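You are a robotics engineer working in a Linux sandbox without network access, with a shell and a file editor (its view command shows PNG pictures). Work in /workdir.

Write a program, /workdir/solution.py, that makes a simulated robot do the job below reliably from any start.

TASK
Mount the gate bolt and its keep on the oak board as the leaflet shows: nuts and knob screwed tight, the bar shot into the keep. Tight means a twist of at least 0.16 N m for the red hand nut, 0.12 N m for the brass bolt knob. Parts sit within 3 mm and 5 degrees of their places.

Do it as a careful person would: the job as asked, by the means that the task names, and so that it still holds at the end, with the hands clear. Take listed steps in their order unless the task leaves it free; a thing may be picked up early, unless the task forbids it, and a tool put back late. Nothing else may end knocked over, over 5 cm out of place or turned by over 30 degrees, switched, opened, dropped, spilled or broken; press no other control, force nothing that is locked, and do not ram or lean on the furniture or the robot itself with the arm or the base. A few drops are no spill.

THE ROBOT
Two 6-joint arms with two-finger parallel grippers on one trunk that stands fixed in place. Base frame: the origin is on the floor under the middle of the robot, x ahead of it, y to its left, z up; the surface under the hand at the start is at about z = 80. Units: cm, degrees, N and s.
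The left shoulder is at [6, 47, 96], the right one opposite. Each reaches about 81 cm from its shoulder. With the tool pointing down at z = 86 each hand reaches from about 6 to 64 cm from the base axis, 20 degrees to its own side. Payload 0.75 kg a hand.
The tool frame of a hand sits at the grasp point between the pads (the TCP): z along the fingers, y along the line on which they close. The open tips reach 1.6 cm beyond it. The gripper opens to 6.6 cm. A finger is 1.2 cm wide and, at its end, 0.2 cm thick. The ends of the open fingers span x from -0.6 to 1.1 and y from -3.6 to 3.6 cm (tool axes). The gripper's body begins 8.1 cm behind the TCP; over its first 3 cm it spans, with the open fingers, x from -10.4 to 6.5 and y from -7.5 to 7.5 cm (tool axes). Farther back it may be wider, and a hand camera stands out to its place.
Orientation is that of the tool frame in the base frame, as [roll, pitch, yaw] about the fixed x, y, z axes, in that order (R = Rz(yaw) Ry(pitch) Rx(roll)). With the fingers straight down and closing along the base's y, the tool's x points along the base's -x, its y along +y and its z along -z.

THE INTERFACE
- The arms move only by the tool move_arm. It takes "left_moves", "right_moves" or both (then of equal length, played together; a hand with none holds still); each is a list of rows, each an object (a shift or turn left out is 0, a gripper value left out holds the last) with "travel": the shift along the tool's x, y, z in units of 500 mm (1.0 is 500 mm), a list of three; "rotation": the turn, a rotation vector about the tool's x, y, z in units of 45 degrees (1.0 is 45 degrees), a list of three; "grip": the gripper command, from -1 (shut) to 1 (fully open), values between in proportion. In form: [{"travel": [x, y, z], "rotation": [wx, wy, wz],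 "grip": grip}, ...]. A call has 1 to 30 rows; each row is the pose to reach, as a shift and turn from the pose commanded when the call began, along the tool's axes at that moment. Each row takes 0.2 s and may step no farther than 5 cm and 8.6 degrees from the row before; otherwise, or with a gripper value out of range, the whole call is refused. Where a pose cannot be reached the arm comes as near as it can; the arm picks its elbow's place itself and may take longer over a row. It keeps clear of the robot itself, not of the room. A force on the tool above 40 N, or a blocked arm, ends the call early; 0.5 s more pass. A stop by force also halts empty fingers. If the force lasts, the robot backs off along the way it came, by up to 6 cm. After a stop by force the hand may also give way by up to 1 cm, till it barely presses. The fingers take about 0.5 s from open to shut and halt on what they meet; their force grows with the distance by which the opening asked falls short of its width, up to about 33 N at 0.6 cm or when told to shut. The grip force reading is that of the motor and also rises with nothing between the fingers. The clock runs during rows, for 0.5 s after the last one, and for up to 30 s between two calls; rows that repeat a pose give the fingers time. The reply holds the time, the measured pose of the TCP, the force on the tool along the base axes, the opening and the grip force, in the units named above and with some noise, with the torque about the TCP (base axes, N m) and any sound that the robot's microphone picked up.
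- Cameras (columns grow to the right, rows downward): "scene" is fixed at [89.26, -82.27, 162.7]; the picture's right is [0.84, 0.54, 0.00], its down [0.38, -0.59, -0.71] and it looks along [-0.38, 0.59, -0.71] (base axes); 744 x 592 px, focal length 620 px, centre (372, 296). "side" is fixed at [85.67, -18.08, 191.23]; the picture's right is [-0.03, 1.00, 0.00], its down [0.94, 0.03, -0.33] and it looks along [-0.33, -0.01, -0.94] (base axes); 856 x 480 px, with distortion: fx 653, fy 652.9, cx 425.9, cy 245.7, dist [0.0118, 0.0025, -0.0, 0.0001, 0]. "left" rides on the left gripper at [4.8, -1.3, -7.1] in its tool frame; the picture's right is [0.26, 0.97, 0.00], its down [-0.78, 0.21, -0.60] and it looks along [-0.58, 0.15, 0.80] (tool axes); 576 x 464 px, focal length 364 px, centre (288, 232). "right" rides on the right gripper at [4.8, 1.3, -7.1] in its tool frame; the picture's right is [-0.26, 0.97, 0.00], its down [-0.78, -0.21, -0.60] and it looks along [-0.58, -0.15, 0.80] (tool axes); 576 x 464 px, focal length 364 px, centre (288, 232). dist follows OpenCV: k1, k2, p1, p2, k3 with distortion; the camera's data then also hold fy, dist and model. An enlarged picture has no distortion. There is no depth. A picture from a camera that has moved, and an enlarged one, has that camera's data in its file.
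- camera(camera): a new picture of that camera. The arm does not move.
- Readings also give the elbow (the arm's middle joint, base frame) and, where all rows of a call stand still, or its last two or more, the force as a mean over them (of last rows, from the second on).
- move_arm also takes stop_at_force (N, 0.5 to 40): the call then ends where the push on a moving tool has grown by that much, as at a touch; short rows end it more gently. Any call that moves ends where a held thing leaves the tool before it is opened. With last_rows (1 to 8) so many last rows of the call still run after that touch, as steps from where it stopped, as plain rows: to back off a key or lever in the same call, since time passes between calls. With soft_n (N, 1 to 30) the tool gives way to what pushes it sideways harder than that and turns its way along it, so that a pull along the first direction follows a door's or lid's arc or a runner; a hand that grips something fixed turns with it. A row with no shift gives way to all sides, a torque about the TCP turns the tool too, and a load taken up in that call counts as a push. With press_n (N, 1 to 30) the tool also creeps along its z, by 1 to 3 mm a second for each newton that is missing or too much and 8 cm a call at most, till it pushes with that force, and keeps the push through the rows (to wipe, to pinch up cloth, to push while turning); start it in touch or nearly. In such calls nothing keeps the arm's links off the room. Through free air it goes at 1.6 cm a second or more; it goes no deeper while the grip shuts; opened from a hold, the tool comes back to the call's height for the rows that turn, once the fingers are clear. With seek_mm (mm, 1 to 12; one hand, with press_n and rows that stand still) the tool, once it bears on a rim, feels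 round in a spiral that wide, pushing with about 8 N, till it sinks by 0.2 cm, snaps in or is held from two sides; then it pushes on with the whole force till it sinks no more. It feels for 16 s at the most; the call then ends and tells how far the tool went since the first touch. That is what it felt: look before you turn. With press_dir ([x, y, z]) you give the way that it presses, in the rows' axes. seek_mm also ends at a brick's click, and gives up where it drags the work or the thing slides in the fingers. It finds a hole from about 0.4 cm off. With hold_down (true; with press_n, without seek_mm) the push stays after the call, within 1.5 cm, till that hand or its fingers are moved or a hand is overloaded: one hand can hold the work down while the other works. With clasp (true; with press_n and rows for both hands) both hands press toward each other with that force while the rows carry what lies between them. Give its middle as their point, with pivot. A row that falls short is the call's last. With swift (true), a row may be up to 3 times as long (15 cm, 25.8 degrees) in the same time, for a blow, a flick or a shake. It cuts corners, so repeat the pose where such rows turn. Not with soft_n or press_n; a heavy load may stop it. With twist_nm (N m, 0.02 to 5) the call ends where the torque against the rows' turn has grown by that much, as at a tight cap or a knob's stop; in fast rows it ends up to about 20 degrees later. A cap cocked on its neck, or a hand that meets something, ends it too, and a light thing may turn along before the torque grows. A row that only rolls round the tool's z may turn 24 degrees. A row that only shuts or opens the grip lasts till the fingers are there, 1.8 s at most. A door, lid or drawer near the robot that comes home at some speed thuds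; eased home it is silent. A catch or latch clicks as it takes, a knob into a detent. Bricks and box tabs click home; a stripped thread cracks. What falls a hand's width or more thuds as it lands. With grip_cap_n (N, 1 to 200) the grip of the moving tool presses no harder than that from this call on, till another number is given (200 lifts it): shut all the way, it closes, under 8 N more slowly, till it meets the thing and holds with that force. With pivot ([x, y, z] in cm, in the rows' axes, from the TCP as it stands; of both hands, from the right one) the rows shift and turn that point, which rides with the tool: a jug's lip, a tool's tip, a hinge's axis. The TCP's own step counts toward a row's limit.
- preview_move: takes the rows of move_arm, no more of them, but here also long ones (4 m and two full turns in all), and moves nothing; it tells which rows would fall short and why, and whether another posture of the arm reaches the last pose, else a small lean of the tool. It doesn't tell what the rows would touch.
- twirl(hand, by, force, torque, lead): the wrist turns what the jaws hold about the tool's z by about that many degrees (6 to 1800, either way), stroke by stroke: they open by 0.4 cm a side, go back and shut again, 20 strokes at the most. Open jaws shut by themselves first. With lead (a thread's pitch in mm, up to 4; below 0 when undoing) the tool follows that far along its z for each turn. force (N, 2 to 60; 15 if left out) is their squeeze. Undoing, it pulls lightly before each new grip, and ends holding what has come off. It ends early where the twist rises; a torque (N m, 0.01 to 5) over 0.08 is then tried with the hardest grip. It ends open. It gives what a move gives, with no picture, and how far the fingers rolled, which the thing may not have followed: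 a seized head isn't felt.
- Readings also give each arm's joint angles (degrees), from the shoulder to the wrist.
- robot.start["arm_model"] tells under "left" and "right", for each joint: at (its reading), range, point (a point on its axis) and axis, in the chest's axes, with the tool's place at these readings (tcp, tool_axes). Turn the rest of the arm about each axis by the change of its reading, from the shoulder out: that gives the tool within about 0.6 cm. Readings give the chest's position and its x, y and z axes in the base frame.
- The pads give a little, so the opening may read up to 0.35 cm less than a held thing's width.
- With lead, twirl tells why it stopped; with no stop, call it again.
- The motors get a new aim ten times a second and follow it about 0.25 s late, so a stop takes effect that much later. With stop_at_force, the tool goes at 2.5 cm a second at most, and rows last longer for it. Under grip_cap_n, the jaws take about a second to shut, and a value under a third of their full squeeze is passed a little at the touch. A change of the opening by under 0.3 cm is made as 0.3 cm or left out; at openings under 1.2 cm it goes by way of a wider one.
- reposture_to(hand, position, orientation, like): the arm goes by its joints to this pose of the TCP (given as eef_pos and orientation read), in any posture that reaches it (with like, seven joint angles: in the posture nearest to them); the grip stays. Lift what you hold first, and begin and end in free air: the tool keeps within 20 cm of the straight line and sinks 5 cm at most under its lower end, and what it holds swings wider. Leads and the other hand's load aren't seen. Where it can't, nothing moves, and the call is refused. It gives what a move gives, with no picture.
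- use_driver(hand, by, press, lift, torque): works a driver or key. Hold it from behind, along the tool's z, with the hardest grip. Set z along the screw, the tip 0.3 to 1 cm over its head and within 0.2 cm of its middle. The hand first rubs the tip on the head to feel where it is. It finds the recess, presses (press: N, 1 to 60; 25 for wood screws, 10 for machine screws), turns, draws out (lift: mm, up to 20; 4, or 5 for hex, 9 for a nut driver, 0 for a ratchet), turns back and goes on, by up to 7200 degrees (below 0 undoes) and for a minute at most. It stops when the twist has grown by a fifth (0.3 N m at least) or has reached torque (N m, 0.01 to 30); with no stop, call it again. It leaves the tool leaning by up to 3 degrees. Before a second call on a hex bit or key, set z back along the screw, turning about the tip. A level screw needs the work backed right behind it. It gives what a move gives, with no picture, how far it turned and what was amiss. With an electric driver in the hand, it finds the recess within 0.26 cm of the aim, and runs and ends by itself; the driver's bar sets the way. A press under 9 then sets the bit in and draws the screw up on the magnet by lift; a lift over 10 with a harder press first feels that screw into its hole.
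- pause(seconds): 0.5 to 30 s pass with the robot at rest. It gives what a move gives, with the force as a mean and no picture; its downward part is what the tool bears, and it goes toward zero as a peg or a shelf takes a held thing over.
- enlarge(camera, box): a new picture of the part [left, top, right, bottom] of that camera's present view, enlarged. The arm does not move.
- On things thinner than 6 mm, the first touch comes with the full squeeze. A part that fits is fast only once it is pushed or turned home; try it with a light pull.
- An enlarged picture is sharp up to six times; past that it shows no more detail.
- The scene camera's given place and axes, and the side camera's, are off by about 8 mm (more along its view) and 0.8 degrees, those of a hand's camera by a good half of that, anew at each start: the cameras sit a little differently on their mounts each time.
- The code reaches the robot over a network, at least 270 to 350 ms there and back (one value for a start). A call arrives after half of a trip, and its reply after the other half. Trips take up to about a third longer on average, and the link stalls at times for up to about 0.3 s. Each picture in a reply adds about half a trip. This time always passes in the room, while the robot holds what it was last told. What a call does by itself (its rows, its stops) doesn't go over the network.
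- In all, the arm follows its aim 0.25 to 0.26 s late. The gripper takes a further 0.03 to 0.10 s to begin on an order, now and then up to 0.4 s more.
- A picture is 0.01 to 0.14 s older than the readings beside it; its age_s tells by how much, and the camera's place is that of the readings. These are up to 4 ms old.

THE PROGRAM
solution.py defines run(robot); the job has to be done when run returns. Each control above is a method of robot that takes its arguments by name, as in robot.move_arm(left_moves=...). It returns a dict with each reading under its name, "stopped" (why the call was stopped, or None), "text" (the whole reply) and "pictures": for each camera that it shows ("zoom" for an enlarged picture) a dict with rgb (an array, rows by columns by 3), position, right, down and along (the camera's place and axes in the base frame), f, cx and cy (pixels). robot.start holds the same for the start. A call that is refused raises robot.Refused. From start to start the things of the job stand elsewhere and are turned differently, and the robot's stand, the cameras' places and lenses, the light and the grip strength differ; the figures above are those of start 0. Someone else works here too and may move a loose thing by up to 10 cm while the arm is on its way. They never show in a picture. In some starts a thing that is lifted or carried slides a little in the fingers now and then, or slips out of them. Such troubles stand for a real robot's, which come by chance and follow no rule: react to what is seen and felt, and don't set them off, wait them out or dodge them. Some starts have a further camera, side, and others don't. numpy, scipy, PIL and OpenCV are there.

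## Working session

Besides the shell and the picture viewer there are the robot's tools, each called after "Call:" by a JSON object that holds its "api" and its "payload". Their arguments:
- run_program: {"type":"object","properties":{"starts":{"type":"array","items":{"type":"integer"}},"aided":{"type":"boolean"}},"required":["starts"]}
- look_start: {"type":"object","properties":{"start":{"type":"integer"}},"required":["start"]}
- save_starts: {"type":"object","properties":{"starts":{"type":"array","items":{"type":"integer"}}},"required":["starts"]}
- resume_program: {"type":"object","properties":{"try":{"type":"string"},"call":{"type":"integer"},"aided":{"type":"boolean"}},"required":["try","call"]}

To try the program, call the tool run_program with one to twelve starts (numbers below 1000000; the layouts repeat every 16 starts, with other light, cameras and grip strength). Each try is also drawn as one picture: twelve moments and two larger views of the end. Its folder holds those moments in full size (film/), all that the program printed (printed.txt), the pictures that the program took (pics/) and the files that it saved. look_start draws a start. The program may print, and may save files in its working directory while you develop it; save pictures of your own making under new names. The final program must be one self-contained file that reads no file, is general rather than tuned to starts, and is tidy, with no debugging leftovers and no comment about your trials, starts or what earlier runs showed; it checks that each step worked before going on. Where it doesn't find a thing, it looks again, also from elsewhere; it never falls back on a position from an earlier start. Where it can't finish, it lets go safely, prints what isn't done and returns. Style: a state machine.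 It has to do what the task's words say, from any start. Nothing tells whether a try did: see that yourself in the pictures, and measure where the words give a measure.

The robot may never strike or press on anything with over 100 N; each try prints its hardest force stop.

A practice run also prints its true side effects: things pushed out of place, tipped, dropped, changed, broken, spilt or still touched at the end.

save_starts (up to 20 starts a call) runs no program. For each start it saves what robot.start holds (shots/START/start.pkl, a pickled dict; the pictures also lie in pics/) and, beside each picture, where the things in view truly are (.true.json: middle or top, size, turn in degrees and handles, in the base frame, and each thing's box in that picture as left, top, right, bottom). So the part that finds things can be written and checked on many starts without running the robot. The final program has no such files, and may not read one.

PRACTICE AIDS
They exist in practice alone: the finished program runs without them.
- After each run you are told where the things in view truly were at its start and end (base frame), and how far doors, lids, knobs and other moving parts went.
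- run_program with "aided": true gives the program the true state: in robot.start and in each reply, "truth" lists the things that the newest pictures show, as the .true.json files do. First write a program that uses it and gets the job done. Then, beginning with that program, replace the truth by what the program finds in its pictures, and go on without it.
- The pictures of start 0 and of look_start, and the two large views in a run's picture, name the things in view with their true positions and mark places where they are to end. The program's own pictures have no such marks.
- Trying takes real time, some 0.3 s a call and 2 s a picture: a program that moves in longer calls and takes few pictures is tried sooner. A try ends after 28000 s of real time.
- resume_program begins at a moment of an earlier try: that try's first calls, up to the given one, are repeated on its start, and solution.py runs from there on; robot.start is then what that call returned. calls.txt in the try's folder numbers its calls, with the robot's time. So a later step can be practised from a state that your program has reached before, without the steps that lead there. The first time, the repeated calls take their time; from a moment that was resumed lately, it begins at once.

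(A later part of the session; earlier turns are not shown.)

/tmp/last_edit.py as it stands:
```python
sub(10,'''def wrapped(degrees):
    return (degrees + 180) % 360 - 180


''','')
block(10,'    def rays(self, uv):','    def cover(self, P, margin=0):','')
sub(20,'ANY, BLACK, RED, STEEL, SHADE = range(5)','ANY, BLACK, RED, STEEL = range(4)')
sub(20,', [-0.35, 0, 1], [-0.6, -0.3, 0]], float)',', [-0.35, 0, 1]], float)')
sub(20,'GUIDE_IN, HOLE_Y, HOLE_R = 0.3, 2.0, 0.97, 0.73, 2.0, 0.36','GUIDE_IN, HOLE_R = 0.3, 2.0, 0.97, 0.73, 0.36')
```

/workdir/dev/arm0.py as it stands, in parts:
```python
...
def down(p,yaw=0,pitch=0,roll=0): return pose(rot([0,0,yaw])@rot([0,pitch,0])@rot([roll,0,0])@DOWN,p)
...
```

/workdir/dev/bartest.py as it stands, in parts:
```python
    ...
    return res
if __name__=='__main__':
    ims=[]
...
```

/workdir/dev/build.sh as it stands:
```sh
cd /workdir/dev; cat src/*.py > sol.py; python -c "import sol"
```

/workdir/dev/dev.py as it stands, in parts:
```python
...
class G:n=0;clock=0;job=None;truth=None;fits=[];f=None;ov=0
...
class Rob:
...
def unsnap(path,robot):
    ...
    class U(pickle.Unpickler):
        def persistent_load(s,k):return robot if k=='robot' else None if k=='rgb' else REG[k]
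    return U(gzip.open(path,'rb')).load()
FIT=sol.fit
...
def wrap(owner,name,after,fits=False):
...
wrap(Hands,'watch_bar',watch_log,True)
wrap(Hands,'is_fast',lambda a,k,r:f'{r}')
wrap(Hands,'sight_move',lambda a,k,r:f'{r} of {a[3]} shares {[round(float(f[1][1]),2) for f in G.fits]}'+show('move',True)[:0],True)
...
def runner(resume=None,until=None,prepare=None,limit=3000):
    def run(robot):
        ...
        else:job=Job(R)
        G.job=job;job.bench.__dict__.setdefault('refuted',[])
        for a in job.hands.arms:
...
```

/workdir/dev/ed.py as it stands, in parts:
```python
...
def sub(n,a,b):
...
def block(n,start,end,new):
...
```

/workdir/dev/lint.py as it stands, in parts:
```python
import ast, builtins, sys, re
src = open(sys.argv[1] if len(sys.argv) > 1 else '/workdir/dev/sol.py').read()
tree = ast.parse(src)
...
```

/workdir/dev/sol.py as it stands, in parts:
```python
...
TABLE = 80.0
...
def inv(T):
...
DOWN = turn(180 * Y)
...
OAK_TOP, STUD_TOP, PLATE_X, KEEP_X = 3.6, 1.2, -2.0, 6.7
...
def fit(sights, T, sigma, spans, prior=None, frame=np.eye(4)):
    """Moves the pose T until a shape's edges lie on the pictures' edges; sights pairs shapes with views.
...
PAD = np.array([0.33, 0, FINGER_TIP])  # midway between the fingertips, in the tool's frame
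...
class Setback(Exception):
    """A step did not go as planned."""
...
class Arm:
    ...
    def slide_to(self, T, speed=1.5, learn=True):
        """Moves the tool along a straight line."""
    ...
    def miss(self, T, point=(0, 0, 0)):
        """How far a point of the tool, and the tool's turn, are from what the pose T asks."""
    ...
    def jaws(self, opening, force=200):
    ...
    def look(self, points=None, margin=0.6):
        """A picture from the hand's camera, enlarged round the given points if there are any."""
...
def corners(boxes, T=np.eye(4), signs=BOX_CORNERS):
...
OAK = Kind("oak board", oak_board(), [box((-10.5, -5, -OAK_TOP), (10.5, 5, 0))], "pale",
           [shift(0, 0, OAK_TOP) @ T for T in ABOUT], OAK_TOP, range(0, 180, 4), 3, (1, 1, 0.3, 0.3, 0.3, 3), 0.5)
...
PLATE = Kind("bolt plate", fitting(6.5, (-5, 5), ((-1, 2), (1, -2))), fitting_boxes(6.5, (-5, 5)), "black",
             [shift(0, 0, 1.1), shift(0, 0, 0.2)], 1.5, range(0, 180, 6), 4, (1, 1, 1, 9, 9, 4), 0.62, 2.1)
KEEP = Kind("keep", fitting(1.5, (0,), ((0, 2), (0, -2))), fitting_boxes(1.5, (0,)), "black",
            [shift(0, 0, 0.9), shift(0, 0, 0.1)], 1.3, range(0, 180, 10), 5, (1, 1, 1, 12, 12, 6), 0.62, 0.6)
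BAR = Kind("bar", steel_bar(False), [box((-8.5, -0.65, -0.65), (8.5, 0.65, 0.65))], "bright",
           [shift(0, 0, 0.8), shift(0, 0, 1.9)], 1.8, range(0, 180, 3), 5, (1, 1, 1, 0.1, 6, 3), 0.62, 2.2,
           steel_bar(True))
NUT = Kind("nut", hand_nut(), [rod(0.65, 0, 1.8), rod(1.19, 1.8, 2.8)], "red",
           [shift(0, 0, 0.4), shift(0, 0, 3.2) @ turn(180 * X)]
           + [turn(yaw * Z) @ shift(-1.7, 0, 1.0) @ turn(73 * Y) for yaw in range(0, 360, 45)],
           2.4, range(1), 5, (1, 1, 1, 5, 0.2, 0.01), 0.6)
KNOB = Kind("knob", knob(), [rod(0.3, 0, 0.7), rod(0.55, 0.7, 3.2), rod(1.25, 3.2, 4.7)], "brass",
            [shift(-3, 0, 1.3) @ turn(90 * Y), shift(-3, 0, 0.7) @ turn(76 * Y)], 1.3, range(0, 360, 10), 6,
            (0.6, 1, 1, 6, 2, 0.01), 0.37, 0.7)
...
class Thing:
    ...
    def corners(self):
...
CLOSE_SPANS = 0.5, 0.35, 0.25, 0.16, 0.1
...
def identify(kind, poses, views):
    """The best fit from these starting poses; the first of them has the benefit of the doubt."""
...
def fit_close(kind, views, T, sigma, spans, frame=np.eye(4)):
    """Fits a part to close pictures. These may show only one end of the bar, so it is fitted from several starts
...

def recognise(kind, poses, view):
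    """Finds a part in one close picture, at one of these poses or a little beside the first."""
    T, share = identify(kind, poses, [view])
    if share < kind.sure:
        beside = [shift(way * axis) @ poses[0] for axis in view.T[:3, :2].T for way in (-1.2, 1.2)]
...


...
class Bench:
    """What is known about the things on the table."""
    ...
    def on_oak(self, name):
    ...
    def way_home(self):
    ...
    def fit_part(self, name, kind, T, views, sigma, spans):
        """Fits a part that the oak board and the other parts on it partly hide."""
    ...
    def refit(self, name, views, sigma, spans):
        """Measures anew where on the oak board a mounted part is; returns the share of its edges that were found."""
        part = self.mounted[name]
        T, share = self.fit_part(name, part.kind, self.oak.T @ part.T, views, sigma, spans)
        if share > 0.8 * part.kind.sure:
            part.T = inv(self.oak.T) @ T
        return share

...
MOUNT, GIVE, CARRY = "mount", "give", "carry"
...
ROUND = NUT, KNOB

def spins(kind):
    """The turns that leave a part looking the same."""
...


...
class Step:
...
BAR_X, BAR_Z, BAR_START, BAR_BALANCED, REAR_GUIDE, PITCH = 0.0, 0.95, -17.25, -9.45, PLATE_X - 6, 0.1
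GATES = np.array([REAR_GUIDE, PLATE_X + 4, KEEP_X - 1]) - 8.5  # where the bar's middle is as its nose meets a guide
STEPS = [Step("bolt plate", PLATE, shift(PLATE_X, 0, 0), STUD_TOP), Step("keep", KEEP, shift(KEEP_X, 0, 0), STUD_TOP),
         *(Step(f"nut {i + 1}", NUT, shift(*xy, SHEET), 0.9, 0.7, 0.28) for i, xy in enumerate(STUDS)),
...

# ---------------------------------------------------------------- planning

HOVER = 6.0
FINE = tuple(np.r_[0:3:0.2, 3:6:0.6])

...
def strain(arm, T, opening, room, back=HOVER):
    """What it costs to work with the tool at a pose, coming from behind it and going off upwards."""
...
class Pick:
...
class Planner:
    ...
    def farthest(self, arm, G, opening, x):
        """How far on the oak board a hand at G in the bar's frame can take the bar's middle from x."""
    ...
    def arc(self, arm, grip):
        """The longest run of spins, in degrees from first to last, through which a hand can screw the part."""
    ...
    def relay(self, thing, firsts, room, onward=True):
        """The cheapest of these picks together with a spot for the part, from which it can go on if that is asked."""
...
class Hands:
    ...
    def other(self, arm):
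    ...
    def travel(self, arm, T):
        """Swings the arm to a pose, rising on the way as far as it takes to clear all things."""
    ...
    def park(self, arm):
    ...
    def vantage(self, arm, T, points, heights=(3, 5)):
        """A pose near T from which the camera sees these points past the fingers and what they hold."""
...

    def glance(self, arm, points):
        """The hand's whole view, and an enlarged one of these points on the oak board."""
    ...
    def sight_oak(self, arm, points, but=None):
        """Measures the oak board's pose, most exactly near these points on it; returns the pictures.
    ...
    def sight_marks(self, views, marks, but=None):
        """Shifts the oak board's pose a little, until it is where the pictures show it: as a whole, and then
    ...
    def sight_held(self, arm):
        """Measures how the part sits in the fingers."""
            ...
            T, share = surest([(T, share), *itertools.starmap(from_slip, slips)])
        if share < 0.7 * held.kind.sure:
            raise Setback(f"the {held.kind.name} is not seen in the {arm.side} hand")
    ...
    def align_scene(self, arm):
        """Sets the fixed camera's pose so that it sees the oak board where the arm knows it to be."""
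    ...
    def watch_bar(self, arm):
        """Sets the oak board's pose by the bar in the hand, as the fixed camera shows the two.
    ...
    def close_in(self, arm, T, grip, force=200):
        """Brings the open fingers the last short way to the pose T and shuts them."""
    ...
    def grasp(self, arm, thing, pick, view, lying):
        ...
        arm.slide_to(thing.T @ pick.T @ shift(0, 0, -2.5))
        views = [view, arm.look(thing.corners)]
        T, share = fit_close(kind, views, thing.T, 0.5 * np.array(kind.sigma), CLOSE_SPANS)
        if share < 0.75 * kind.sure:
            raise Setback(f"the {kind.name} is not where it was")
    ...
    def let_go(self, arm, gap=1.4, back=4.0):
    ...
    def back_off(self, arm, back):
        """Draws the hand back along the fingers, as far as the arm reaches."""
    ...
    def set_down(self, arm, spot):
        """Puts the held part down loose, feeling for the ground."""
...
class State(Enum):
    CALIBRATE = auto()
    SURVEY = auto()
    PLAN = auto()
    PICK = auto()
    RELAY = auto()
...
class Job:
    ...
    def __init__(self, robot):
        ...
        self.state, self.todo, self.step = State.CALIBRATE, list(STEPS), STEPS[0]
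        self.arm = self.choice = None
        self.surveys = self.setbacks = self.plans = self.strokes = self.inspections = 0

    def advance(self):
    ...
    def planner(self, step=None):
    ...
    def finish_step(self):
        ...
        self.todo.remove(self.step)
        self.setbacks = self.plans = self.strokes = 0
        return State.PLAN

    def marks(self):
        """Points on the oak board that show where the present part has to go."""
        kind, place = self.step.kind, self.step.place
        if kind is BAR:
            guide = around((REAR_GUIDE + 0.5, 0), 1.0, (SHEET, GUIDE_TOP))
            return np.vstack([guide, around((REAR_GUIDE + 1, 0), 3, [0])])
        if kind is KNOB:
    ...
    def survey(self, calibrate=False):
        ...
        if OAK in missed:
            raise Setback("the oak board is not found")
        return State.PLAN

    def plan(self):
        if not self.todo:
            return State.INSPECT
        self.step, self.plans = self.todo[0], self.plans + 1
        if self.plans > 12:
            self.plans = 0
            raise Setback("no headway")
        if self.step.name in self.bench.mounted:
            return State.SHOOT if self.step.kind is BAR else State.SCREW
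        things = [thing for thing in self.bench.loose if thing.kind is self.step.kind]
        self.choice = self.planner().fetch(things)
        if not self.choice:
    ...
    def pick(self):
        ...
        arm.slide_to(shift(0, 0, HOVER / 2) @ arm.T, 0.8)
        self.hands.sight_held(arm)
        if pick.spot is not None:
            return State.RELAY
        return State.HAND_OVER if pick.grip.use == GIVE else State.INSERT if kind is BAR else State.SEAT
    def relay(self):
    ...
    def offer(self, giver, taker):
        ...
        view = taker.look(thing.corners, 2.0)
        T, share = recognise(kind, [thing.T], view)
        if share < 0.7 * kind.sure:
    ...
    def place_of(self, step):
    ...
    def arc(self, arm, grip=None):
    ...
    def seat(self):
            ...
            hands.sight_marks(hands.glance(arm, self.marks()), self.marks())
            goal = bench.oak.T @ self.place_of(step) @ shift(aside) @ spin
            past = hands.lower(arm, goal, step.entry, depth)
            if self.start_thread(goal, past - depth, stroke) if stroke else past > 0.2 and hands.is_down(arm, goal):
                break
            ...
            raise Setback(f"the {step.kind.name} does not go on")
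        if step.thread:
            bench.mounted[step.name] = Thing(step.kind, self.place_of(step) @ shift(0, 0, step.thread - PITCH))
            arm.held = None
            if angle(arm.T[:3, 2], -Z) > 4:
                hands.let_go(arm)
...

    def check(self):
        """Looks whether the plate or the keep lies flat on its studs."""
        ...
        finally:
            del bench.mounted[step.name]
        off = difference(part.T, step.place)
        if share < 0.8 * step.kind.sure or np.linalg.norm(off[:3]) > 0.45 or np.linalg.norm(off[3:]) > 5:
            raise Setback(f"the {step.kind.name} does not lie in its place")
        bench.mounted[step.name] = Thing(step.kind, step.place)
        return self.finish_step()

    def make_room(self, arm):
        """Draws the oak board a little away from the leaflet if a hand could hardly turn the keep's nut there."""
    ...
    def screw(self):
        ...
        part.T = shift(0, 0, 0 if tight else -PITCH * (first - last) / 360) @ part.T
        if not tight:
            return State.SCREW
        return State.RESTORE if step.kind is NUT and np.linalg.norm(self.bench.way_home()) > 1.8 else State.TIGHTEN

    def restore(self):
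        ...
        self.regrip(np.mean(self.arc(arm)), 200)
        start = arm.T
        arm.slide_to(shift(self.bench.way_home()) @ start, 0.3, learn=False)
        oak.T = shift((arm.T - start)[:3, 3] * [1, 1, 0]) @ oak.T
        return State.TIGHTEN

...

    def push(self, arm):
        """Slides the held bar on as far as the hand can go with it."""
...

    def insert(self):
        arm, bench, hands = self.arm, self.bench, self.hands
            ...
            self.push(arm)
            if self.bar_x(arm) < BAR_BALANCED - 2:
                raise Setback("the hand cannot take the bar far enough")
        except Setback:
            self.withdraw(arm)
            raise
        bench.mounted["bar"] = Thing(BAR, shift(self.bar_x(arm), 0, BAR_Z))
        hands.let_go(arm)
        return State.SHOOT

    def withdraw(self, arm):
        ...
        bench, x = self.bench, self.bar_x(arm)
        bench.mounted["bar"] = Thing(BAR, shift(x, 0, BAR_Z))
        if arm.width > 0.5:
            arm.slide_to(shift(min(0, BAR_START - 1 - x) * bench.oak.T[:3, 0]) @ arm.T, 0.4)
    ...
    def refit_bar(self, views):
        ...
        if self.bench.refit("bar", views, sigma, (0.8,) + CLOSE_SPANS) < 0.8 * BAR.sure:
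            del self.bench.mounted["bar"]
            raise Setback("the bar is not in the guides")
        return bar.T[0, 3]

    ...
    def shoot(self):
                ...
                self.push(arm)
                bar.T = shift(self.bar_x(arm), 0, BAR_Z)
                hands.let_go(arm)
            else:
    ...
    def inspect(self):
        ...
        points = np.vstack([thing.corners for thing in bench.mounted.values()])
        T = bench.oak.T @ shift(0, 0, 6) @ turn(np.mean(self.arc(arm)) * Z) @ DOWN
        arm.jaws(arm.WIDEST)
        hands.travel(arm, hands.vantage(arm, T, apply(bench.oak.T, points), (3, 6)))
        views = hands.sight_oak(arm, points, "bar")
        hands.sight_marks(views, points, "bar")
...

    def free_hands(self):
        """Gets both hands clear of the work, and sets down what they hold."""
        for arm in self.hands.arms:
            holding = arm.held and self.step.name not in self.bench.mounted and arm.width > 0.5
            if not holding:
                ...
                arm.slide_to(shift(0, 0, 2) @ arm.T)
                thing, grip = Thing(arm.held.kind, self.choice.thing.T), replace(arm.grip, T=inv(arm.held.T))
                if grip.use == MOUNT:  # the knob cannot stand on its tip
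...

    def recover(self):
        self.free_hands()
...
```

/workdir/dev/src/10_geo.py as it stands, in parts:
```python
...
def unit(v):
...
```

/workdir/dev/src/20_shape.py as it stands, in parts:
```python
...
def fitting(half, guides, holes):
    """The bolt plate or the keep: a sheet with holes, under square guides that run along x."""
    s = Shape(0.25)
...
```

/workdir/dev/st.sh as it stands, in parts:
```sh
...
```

```bash
cd /workdir; python dev/ed.py <<'E'
# refit: narrow as well as wide
sub(50,'''        part = self.mounted[name]
        T, share = self.fit_part(name, part.kind, self.oak.T @ part.T, views, sigma, spans)
''','''        part = self.mounted[name]
        T, share = surest(self.fit_part(name, part.kind, self.oak.T @ part.T, views, sigma, rounds)
                          for rounds in (spans, spans[-2:]))
''')
sub(50,'''def recognise(kind, poses, view):
    """Finds a part in one close picture, at one of these poses or a little beside the first."""
    T, share = identify(kind, poses, [view])
''','''def recognise(kind, poses, view):
    """Finds a part in one close picture, at one of these poses or a little beside the first."""
    T, share = surest([identify(kind, poses, [view]), fit([(kind.shape, view)], poses[0], kind.sigma, CLOSE_SPANS[2:4])])
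''')
sub(60,'''def spins(kind):''','''def as_offered(kind):
    """A round part that is seen end on shows little of its tilt, which the hand that offers it knows better."""
    return replace(kind, sigma=(1, 1, 1, 0.4, 0.4, 0.01)) if kind in ROUND else kind


def spins(kind):''')
sub(80,'T, share = recognise(kind, [thing.T], view)','T, share = recognise(as_offered(kind), [thing.T], view)')
sub(70,'''        views = [view, arm.look(thing.corners)]
        T, share = fit_close(kind, views, thing.T, 0.5 * np.array(kind.sigma), CLOSE_SPANS)
''','''        views, sigma = [view, arm.look(thing.corners)], 0.5 * np.array((kind if lying else as_offered(kind)).sigma)
        T, share = fit_close(kind, views, thing.T, sigma, CLOSE_SPANS)
        if share < kind.sure:  # it may have shifted between the two pictures
            latest, its_share = fit_close(kind, views[1:], thing.T, sigma, CLOSE_SPANS)
            T, share = (latest, its_share) if its_share > share + 0.1 else (T, share)
''')
sub(70,'''        if share < 0.7 * held.kind.sure:''','''        if share < (0.6 if held.kind is BAR else 0.7) * held.kind.sure:''')
sub(70,'''    def glance(self, arm, points):''','''    def hover(self, arm, points):
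        """Takes the open hand to where it sees these points on the oak board from above."""
        points, room = apply(self.bench.oak.T, points), self.room(arm)
        T = min((pointing_down((*points.mean(0)[:2], self.bench.oak.T[2, 3] + 6), yaw) for yaw in range(0, 360, 30)),
                key=lambda T: strain(arm, T, arm.WIDEST, room))
        self.park(self.other(arm))
        arm.jaws(arm.WIDEST)
        self.travel(arm, self.vantage(arm, T, points, (3, 6)))

    def glance(self, arm, points):''')
# job
sub(80,'''    SURVEY = auto()
''','''    SURVEY = auto()
    REVIEW = auto()
''')
sub(80,'''        self.arm = self.choice = None
''','''        self.arm = self.choice = None
        self.doubted = None  # the present part at a pose on the oak board where it may have been left
''')
sub(80,'''        self.setbacks = self.plans = self.strokes = 0
        return State.PLAN
''','''        self.setbacks = self.plans = self.strokes = 0
        self.doubted = None
        return State.PLAN

    def doubt(self, why):
        """The present part no longer counts as mounted, until a look from elsewhere shows that it is."""
        self.doubted = self.bench.mounted.pop(self.step.name)
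        raise Setback(f"the {self.step.kind.name} {why}")
''')
sub(80,'''            raise Setback("the oak board is not found")
        return State.PLAN
''','''            raise Setback("the oak board is not found")
        return State.REVIEW if self.doubted and self.step.name not in self.bench.mounted else State.PLAN

    def review(self):
        """Looks closely whether the present part is on the oak board after all."""
        step, bench, part, self.doubted = self.step, self.bench, self.doubted, None
        self.hands.hover(self.arm, part.corners)
        if not self.is_in_place(part):
            return State.PLAN
        bench.mounted[step.name] = part
        bench.loose = [thing for thing in bench.loose if thing.kind is not step.kind
                       or thing.kind is NUT and np.linalg.norm(thing.middle - bench.on_oak(step.name).middle) > 2]
        return self.finish_step() if step.kind in (PLATE, KEEP) else State.PLAN
''')
sub(80,'''            goal = bench.oak.T @ self.place_of(step) @ shift(aside) @ spin
''','''            goal = bench.oak.T @ self.place_of(step) @ shift(aside) @ spin
            self.doubted = Thing(step.kind, self.place_of(step) @ shift(0, 0, max(0, step.thread - PITCH)))
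''')
sub(80,'''        if step.thread:
            bench.mounted[step.name] = Thing(step.kind, self.place_of(step) @ shift(0, 0, step.thread - PITCH))
            arm.held = None
''','''        if step.thread:
            bench.mounted[step.name], self.doubted, arm.held = self.doubted, None, None
''')
block(80,'    def check(self):','    def make_room(self, arm):','''    def is_in_place(self, part):
        """Whether the hand's camera shows the present part as it is meant to be on the oak board."""
        step, bench, kind = self.step, self.bench, self.step.kind
        found = bench.mounted[step.name] = Thing(kind, part.T)
        sigma = (0.1, 0.1, 0.3, 0.5, 0.5, 0.01) if step.thread else (0.3, 0.3, 0.5, 3, 3, 2)
        try:
            views = self.hands.sight_oak(self.arm, part.corners, step.name)
            self.hands.sight_marks(views, self.marks(), step.name)
            share = bench.refit(step.name, views, sigma, CLOSE_SPANS)
        finally:
            del bench.mounted[step.name]
        off = difference(found.T, part.T)
        return share > 0.5 and (kind is BAR or np.linalg.norm(off[:3]) < 0.45 and np.linalg.norm(off[3:]) < 5)

    def check(self):
        """Looks whether the plate or the keep lies flat on its studs."""
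        part = Thing(self.step.kind, self.step.place)
        if not self.is_in_place(part):
            raise Setback(f"the {part.kind.name} does not seem to lie in its place")
        self.bench.mounted[self.step.name] = part
        return self.finish_step()

''')
sub(80,'''            del bench.mounted[step.name]
            raise Setback(f"the {step.kind.name} is not on its thread")
        if step.kind is KNOB:
            bench.mounted["bar"].T = shift(part.T[0, 3], 0, BAR_Z)
        hands.close_in(arm, place() @ grip.T, grip, force)
        return place()
''','''            self.doubt("is not seen on its thread")
        if step.kind is KNOB:
            bench.mounted["bar"].T = shift(part.T[0, 3], 0, BAR_Z)
        if not far and np.linalg.norm(arm.miss(place() @ grip.T, PAD)[:2]) > 1.0:
            hands.back_off(arm, 4.0)
            return self.regrip(spin, force)
        try:
            hands.close_in(arm, place() @ grip.T, grip, force)
        except Setback:
            self.doubt("is not felt on its thread")
        return place()
''')
sub(80,'''        if not tight:
            return State.SCREW
''','''        if not tight:
            return State.SCREW
        self.hands.let_go(self.arm)
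''')
sub(80,'''        start = arm.T
        arm.slide_to(shift(self.bench.way_home()) @ start, 0.3, learn=False)
        oak.T = shift((arm.T - start)[:3, 3] * [1, 1, 0]) @ oak.T
''','''        start, way = arm.T, self.bench.way_home()
        arm.slide_to(shift(way) @ start, 0.3, learn=False)
        arm.slide_to(shift(-0.15 * unit(way)) @ arm.T, 0.3, learn=False)  # so that the arm does not spring on
        oak.T = shift((arm.T - start)[:3, 3] * [1, 1, 0]) @ oak.T
        self.hands.let_go(arm)
''')
sub(80,'''            if self.bar_x(arm) < BAR_BALANCED - 2:
                raise Setback("the hand cannot take the bar far enough")
''','''            if self.bar_x(arm) < BAR_HELD:
                raise Setback("the hand cannot take the bar far enough")
''')
sub(80,'''        bench.mounted["bar"] = Thing(BAR, shift(self.bar_x(arm), 0, BAR_Z))
        hands.let_go(arm)
        return State.SHOOT
''','''        bench.mounted["bar"] = Thing(BAR, bar_at_rest(self.bar_x(arm)))
        hands.let_go(arm)
        return State.SHOOT
''')
sub(80,'''        bench.mounted["bar"] = Thing(BAR, shift(x, 0, BAR_Z))
        if arm.width''','''        bench.mounted["bar"] = Thing(BAR, bar_at_rest(x))
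        if arm.width''')
sub(80,'''            del self.bench.mounted["bar"]
            raise Setback("the bar is not in the guides")
''','''            self.doubt("is not seen in the guides")
''')
sub(80,'''                bar.T = shift(self.bar_x(arm), 0, BAR_Z)
''','''                bar.T = bar_at_rest(self.bar_x(arm))
''')
sub(60,'''STEPS = [Step(''','''BAR_HELD = GATES[0] + 2.1  # from here on the rear guide holds the bar by itself
STEPS = [Step(''')
sub(60,'''

# ---------------------------------------------------------------- planning
''','''

def bar_at_rest(x):
    """The bar's pose in the guides with its middle at x. While that is behind the plate, its tail hangs down."""
    edge = PLATE_X - 6.5
    return shift(edge, 0, BAR_Z) @ turn(-3.3 * (x < edge) * Y) @ shift(x - edge, 0, 0)


# ---------------------------------------------------------------- planning
''')
sub(80,'''        T = bench.oak.T @ shift(0, 0, 6) @ turn(np.mean(self.arc(arm)) * Z) @ DOWN
        arm.jaws(arm.WIDEST)
        hands.travel(arm, hands.vantage(arm, T, apply(bench.oak.T, points), (3, 6)))
''','''        hands.hover(arm, points)
''')
block(80,'''                thing, grip = Thing(arm.held.kind, self.choice.thing.T), replace''','    def recover(self):','''                self.hands.set_down(arm, self.spare_spot(arm))
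                self.doubted = None

    def spare_spot(self, arm):
        """Where the held part can be laid down: as it lay before, or else with the hand pointing down."""
        taken, grip = self.choice.thing, replace(arm.grip, T=inv(arm.held.T))
        hand = taken.T @ self.choice.T
        if grip.use == MOUNT:  # the knob cannot stand on its tip
            hand = shift(taken.middle) @ DOWN @ turn(-40 * (taken.kind is KNOB) * Y)
        thing = Thing(taken.kind, hand @ arm.held.T)
        thing.T = shift(0, 0, taken.corners[:, 2].min() - thing.corners[:, 2].min()) @ thing.T
        pick = self.planner().relay(thing, [Pick(arm, thing, np.eye(4), grip)], self.hands.room(arm), False)[1]
        return pick.spot if pick else thing.T

''')
E
python dev/lint.py
```

```text
edited
long 1072
```

```bash
cd /workdir; python dev/ed.py <<'E'
sub(50,'''    T, share = surest([identify(kind, poses, [view]), fit([(kind.shape, view)], poses[0], kind.sigma, CLOSE_SPANS[2:4])])
''','''    near = fit([(kind.shape, view)], poses[0], kind.sigma, CLOSE_SPANS[2:4])
    T, share = surest([identify(kind, poses, [view]), near])
''')
sub(70,'''    def hover(self, arm, points):
        """Takes the open hand to where it sees these points on the oak board from above."""
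        points, room = apply(self.bench.oak.T, points), self.room(arm)
        T = min((pointing_down((*points.mean(0)[:2], self.bench.oak.T[2, 3] + 6), yaw) for yaw in range(0, 360, 30)),
                key=lambda T: strain(arm, T, arm.WIDEST, room))
''','''    def hover(self, arm, points, yaw=0):
        """Takes the open hand to where it sees these points on the oak board from above, at about that yaw."""
        points, room = apply(self.bench.oak.T, points), self.room(arm)
        poses = {aside: pointing_down((*points.mean(0)[:2], self.bench.oak.T[2, 3] + 6), yaw + aside)
                 for aside in range(-180, 180, 30)}
        T = poses[min(poses, key=lambda aside: strain(arm, poses[aside], arm.WIDEST, room) + abs(aside) / 60)]
''')
sub(80,'''        step, bench, part, self.doubted = self.step, self.bench, self.doubted, None
        self.hands.hover(self.arm, part.corners)
''','''        step, bench, part = self.step, self.bench, self.doubted
        self.hands.hover(self.arm, part.corners, 90 * (self.setbacks % 3 - 1))
''')
sub(80,'''        bench.mounted[step.name] = part
        bench.loose =''','''        bench.mounted[step.name], self.doubted = part, None
        bench.loose =''')
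sub(80,'''        self.hands.sight_held(arm)
        if pick.spot is not None:''','''        self.hands.sight_held(arm)
        self.doubted = None
        if pick.spot is not None:''')
block(80,'''    def push(self, arm):''','''    def insert(self):''','''    def glide(self, arm, end):
        """Slides the held bar along its guides; false if it takes the board with it instead."""
        for x in np.linspace(self.bar_x(arm), end, 2 + int(max(0, end - self.bar_x(arm)) / 2.5))[1:]:
            arm.slide_to(self.channel(x) @ inv(arm.held.T), 0.4, learn=False)
            self.hands.watch_bar(arm)
            if self.bar_x(arm) < x - 1:
                return False
        return True

    def push(self, arm):
        """Slides the held bar on as far as the hand can go with it."""
        self.hands.align_scene(arm)
        end = self.planner().farthest(arm, inv(arm.held.T), arm.grip.width, self.bar_x(arm))
        for gate in GATES[GATES + 0.7 > self.bar_x(arm)]:
            if end < gate + 1.1:
                end = min(end, gate - 0.5)
                break
            if self.bar_x(arm) < gate - 3.5 and not self.glide(arm, gate - 2.5):
                return
            self.feed(arm, gate)
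        self.glide(arm, end)

''')
block(80,'''    def free_hands(self):''','''        for arm in self.hands.arms:
            if arm.held:''','''    def carries(self, arm):
        """Whether the hand holds a part that is surely free of the oak board."""
        if not arm.held or arm.width < 0.5 or self.step.name in self.bench.mounted:
            return False
        threading = self.step.thread and self.doubted
        return not threading or np.linalg.norm((self.bench.oak.T @ self.doubted.T - arm.load)[:3, 3]) > 0.45

    def free_hands(self):
        """Gets both hands clear of the work, and sets down what they hold."""
        for arm in self.hands.arms:
            if not self.carries(arm):
                self.hands.let_go(arm, 1.0 * (arm.opening < 0.1), 4.0 * (arm.T[2, 3] < TABLE + 20))
''')
E
python dev/lint.py
cat > dev/placetest.py <<'E'
import sys;sys.path.insert(0,'/workdir/dev')
from raw import *
G.fits=None
import dev;dev.log=lambda *a:None;dev.show=lambda *a,**k:''
K={k.name:k for k in (PLATE,KEEP,BAR,NUT,KNOB)}
def load(f):
    d=pickle.load(open(f,'rb'));vs=[]
    for jpg,T,fo,c,cov in d['views']:
        v=View.__new__(View);v.rgb=cv2.imdecode(jpg,1);v.T,v.f,v.c=T,fo,c;v.size=np.array(v.rgb.shape[1::-1]);v.covered=np.unpackbits(cov)[:v.rgb.shape[0]*v.rgb.shape[1]].reshape(v.rgb.shape[:2])>0;v.colours={};vs.append(v)
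    B=Bench();B.oak=Thing(OAK,d['T']);B.mounted={n:Thing(K[k],T) for n,(k,T) in d['mounted'].items()}
    return d,vs,B
def test(B,vs,step,T=None):
    T=step.place@shift(0,0,max(0,step.thread-PITCH)) if T is None else T
    f=B.mounted[step.name]=Thing(step.kind,T)
    s=B.refit(step.name,vs,(0.1,0.1,0.3,0.5,0.5,0.01) if step.thread else (0.3,0.3,0.5,3,3,2),CLOSE_SPANS)
    del B.mounted[step.name];o=difference(f.T,T);w=sum(edge_points(step.kind.shape,B.oak.T@f.T,v)[4].sum() for v in vs)
    return f'{s:.2f}/{np.linalg.norm(o[:3]):.2f}/{np.linalg.norm(o[3:]):.0f}/w{w:.0f}'
if __name__=='__main__':
  S={s.name:s for s in STEPS}
  for r in sorted(glob.glob('/workdir/runs/03[89]_*')):
    out={}
    for f in sorted(glob.glob(r+'/dump/*.pkl'),key=lambda f:int(f.split('/')[-1][:-4])):
        d,vs,B=load(f)
        if d['state']=='CHECK':
            out.setdefault(d['step'][:4],[]).append(test(B,vs,S[d['step']]))
            if d['step']=='keep':B.mounted['keep']=Thing(KEEP,S['keep'].place);out.setdefault('NOnut',[]).append(test(B,vs,S['nut 3']))
            else:B.mounted['bolt plate']=Thing(PLATE,S['bolt plate'].place);out.setdefault('NOkeep',[]).append(test(B,vs,S['keep']))
        if d['state']=='SHOOT' and B.mounted['bar'].T[0,3]>-1:out.setdefault('NOknob',[]).append(test(B,vs,S['knob']))
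        if d['state']=='INSPECT':out.setdefault('knob',[]).append(test(B,vs,S['knob'],B.mounted['knob'].T))
    print(r[-11:],' '.join(k+' '+' '.join(v[-2:]) for k,v in out.items()))
E
python dev/placetest.py
```

```text
edited
038_start48 bolt 0.77/0.08/0/w352 NOkeep 0.49/0.00/0/w73 keep 0.56/0.10/1/w199 NOnut 0.08/0.00/0/w120 NOknob 0.41/0.71/1/w300 knob 0.65/0.43/3/w301 0.65/0.24/1/w295
038_start53 bolt 0.77/0.05/1/w355 NOkeep 0.48/0.00/0/w81 keep 0.64/0.13/1/w192 NOnut 0.07/0.00/0/w113 NOknob 0.34/1.01/1/w352 knob 0.56/0.35/3/w263 0.60/0.10/1/w228
038_start55 bolt 0.62/0.12/1/w346 NOkeep 0.12/0.00/0/w236 keep 0.77/0.08/0/w169 NOnut 0.06/0.00/0/w92 NOknob 0.32/0.15/1/w357 knob 0.73/0.42/3/w302 0.71/0.21/0/w280
038_start59 bolt 0.76/0.07/1/w343 NOkeep 0.51/0.72/2/w89 keep 0.73/0.11/2/w196 NOnut 0.07/0.00/0/w108 NOknob 0.33/0.09/1/w353 knob 0.59/0.45/3/w253
038_start60 bolt 0.83/0.79/2/w362 0.74/0.13/1/w354 NOkeep 0.22/0.00/0/w204 0.01/0.00/0/w50 keep 0.52/0.06/1/w198 NOnut 0.06/0.00/0/w133 NOknob 0.35/0.33/1/w373 knob 0.60/0.45/3/w237
038_start61 bolt 0.75/0.10/0/w333 NOkeep 0.50/0.71/5/w108 keep 0.61/0.11/2/w198 NOnut 0.07/0.00/0/w121
038_start62 bolt 0.78/0.05/0/w343 NOkeep 0.48/0.00/0/w81 keep 0.72/0.09/2/w203 NOnut 0.08/0.00/0/w111
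038_start63 bolt 0.80/0.07/0/w363 NOkeep 0.24/0.00/0/w234 keep 0.65/0.06/1/w207 NOnut 0.08/0.00/0/w134 NOknob 0.43/0.62/2/w287 0.47/1.03/3/w292 knob 0.67/0.42/3/w288 0.72/0.12/0/w227
039_start65 bolt 0.79/0.07/1/w352 NOkeep 0.60/0.83/2/w85 keep 0.59/0.11/1/w209 NOnut 0.07/0.00/0/w114
039_start66 bolt 0.81/0.08/1/w379 NOkeep 0.21/0.00/0/w214 keep 0.53/0.10/1/w195 NOnut 0.07/0.00/0/w116
039_start67 bolt 0.83/0.13/1/w362 NOkeep 0.67/0.59/1/w71 keep 0.66/0.13/1/w202 NOnut 0.07/0.00/0/w117 NOknob 0.35/0.65/1/w359 knob 0.62/0.35/2/w305 0.66/0.06/1/w257
039_start68 bolt 0.82/0.08/1/w329 NOkeep 0.53/0.54/0/w86 keep 0.74/0.10/0/w181 NOnut 0.07/0.00/0/w109 NOknob 0.34/0.18/3/w357
039_start70 bolt 0.78/0.08/1/w379 NOkeep 0.52/0.43/12/w92 keep 0.57/0.07/1/w200 NOnut 0.06/0.00/0/w128 NOknob 0.47/0.53/1/w210 knob 0.61/0.40/3/w246 0.61/0.12/0/w237
039_start72 bolt 0.81/0.10/1/w332 NOkeep 0.61/1.18/1/w93 keep 0.60/0.05/1/w199 NOnut 0.07/0.00/0/w112
039_start73 bolt 0.76/0.14/0/w377 NOkeep 0.24/0.00/0/w204 keep 0.61/0.12/2/w194 NOnut 0.06/0.00/0/w117
039_start74 bolt 0.81/0.09/0/w358 NOkeep 0.25/0.00/0/w162 keep 0.52/0.06/1/w198 NOnut 0.07/0.00/0/w122 NOknob 0.27/0.00/0/w303 0.30/0.23/1/w352 knob 0.58/0.42/2/w238 0.60/0.17/1/w225
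039_start77 bolt 0.76/0.08/0/w337 NOkeep 0.50/0.50/4/w102 keep 0.57/0.10/1/w202 NOnut 0.07/0.00/0/w125 NOknob 0.37/0.12/1/w354 knob 0.66/0.50/0/w187 0.74/0.09/2/w161
039_start78 bolt 0.72/0.07/1/w319 NOkeep 0.10/0.00/0/w93 keep 0.67/0.18/1/w181 NOnut 0.06/0.00/0/w107 NOknob 0.34/0.12/1/w357 knob 0.59/0.16/0/w180 0.64/0.15/1/w158
```

```bash
cd /workdir; python dev/ed.py <<'E'
sub(80,'''        off = difference(found.T, part.T)
        return share > 0.5 and (kind is BAR or np.linalg.norm(off[:3]) < 0.45 and np.linalg.norm(off[3:]) < 5)
''','''        if kind not in (PLATE, KEEP):
            return share > 0.5
        off = difference(found.T, part.T)
        return share > 0.42 and np.linalg.norm(off[:3]) < 0.45 and np.linalg.norm(off[3:]) < 5
''')
sub('dev/dev.py',"wrap(Hands,'is_fast',","wrap(Job,'is_in_place',lambda a,k,r:f'{r}')\nwrap(Hands,'is_fast',")
sub('dev/dev.py',"job.bench.__dict__.setdefault('refuted',[])","job.bench.__dict__.setdefault('refuted',[]);job.__dict__.setdefault('doubted',None)")
E
ls runs/039_start68/snap | sort -n | tail -12 | tr '\n' ' '; cat > solution.py <<'E'
import sys;sys.path.insert(0,'/workdir/dev')
from dev import *
run=runner(resume=('039_start68',762),until=lambda job:job.setbacks>=4,limit=3400)
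E
```

```text
edited
726.pkl.gz 733.pkl.gz 736.pkl.gz 748.pkl.gz 762.pkl.gz 783.pkl.gz 787.pkl.gz 829.pkl.gz 833.pkl.gz 872.pkl.gz 876.pkl.gz 915.pkl.gz 
```

Call:
{"api": "resume_program", "payload": {"try": "039_start68", "call": 762}}

```text
start 68: the program ran to its end; ended at 2081 s after 232 calls; force stops 0; side effects: none; picture: runs/040_start68/film.png
truly, at the start (base frame, cm): bolt plate middle [54.4, 12.5, 81.5], turned -111.0 degrees; bolt keep middle [54.6, -18.8, 81.0], turned -85.0 degrees; square steel bar middle [30.4, 9.0, 80.6], turned 94.0 degrees; red hand nut middle [45.2, -1.3, 82.3], turned -47.0 degrees; red hand nut middle [31.2, -7.7, 81.4], turned 12.0 degrees; red hand nut middle [53.8, -0.7, 81.4], turned 85.0 degrees; brass bolt knob middle [32.3, -13.4, 81.2], turned 23.0 degrees; gate bolt parts board middle [42.0, 0.5, 80.9], turned -90.0 degrees; oak sample board middle [45.0, -30.0, 82.4], turned -90.0 degrees; twenty-two millimetre spanner middle [58.8, -18.9, 80.4], turned -88.0 degrees; blue padlock shackle middle [67.5, 7.5, 80.6], slid to 0.95 (shut 0.0, open 0.9); blue padlock middle [71.3, 9.2, 80.9], turned -65.0 degrees
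truly, at the end (base frame, cm): bolt plate middle [44.7, -27.6, 84.6], turned -89.0 degrees; bolt keep middle [44.9, -36.4, 84.6], turned 91.0 degrees; square steel bar middle [44.8, -29.7, 84.5], turned -89.0 degrees; red hand nut middle [42.7, -28.7, 85.3], turned 82.0 degrees; red hand nut middle [46.7, -26.6, 85.3], turned 124.0 degrees; red hand nut middle [42.9, -36.4, 85.3], turned -90.0 degrees; brass bolt knob middle [44.8, -29.7, 86.9], turned 155.0 degrees; oak sample board middle [44.8, -29.7, 82.4], turned -89.0 degrees
truly, parts that move: blue padlock shackle slides from 0 (shut) to 9 (open) mm: 9.5 at the start, 9.5 to 9.5 on the way, 9.5 at the end; small padlock shackle slides from 0 (shut) to 8 (open) mm: 8 at the start, 8 to 8 on the way, 8 at the end; vice jaw slides from 0 (shut) to 80 (open) mm: -0 at the start, -0 to -0 on the way, -0 at the end; vice screw bar turns from 0 (shut) to 200 (open) degrees: -0 at the start, -0 to -0 on the way, -0 at the end; green padlock shackle slides from 0 (shut) to 8 (open) mm: 8 at the start, 8 to 8 on the way, 8 at the end; big padlock shackle slides from 0 (shut) to 11 (open) mm: 10.5 at the start, 10.5 to 10.5 on the way, 10.5 at the end
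[762] knob, hand_over: the hands cannot meet
end 2081s todo 0 cpu 50 rss 304
```

```bash
cd /workdir; python dev/ed.py <<'E'
sub('dev/dev.py',"    return U(gzip.open(path,'rb')).load()","""    job=U(gzip.open(path,'rb')).load()
    if 'doubted' not in job.__dict__:
        job.doubted=None
        if job.state.value>=3:job.state=State(job.state.value+1)
    return job""")
E
dev/st.sh 040_start68; cat solution.py
```

```text
edited
[762 0s] HAND_OVER knob;[762 0s] !! knob, hand_over: the hands cannot meet;[762 0s] RECOVER knob;[772 1601s] SURVEY knob;[814 1673s] PICK knob;[827 1714s] RELAY knob;[834 1729s] PICK knob;[845 1746s] HAND_OVER knob;[864 1781s] SEAT knob;[959 2010s] TIGHTEN knob;[971 2032s] INSPECT knob;[976 2041s] SLIDE knob;[989 2069s] INSPECT knob;
import sys;sys.path.insert(0,'/workdir/dev')
from dev import *
run=runner(resume=('039_start68',762),until=lambda job:job.setbacks>=4,limit=3400)
```

```bash
cd /workdir; ls; cat solution.py; bash dev/build.sh; python dev/lint.py; wc -l dev/src/*.py; ls runs 2>/dev/null | tail -5
```

```text
dev
pics
runs
shots
solution.py
start0
import sys;sys.path.insert(0,'/workdir/dev')
from dev import *
run=runner(resume=('039_start68',762),until=lambda job:job.setbacks>=4,limit=3400)
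   146 dev/src/10_geo.py
   352 dev/src/20_shape.py
   280 dev/src/30_arm.py
    89 dev/src/40_calib.py
   379 dev/src/50_find.py
   362 dev/src/60_plan.py
   312 dev/src/70_hands.py
   581 dev/src/80_job.py
  2501 total
039_start73
039_start74
039_start77
039_start78
040_start68
```

Call:
{"api": "resume_program", "payload": {"try": "039_start68", "call": 762}}

```text
start 68: the program ran to its end; ended at 2038 s after 202 calls; force stops 0; side effects: none; picture: runs/041_start68/film.png
truly, at the start (base frame, cm): bolt plate middle [54.4, 12.5, 81.5], turned -111.0 degrees; bolt keep middle [54.6, -18.8, 81.0], turned -85.0 degrees; square steel bar middle [30.4, 9.0, 80.6], turned 94.0 degrees; red hand nut middle [45.2, -1.3, 82.3], turned -47.0 degrees; red hand nut middle [31.2, -7.7, 81.4], turned 12.0 degrees; red hand nut middle [53.8, -0.7, 81.4], turned 85.0 degrees; brass bolt knob middle [32.3, -13.4, 81.2], turned 23.0 degrees; gate bolt parts board middle [42.0, 0.5, 80.9], turned -90.0 degrees; oak sample board middle [45.0, -30.0, 82.4], turned -90.0 degrees; twenty-two millimetre spanner middle [58.8, -18.9, 80.4], turned -88.0 degrees; blue padlock shackle middle [67.5, 7.5, 80.6], slid to 0.95 (shut 0.0, open 0.9); blue padlock middle [71.3, 9.2, 80.9], turned -65.0 degrees
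truly, at the end (base frame, cm): bolt plate middle [44.7, -27.5, 84.6], turned -90.0 degrees; bolt keep middle [44.7, -36.3, 84.6], turned 89.0 degrees; square steel bar middle [44.7, -29.6, 84.5], turned -91.0 degrees; red hand nut middle [42.7, -28.5, 85.3], turned 80.0 degrees; red hand nut middle [46.7, -26.6, 85.3], turned 122.0 degrees; red hand nut middle [42.6, -36.2, 85.3], turned -92.0 degrees; brass bolt knob middle [44.7, -29.6, 86.9], turned -48.0 degrees; oak sample board middle [44.7, -29.6, 82.4], turned -90.0 degrees
truly, parts that move: blue padlock shackle slides from 0 (shut) to 9 (open) mm: 9.5 at the start, 9.5 to 9.5 on the way, 9.5 at the end; small padlock shackle slides from 0 (shut) to 8 (open) mm: 8 at the start, 8 to 8 on the way, 8 at the end; big padlock shackle slides from 0 (shut) to 11 (open) mm: 10.5 at the start, 10.5 to 10.5 on the way, 10.5 at the end; vice jaw slides from 0 (shut) to 80 (open) mm: -0 at the start, -0 to -0 on the way, -0 at the end; vice screw bar turns from 0 (shut) to 200 (open) degrees: -0 at the start, -0 to -0 on the way, -0 at the end
[866] knob, tighten: the knob is tight but stands 0.3 cm too high
end 2038s todo 0 cpu 58 rss 305
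```

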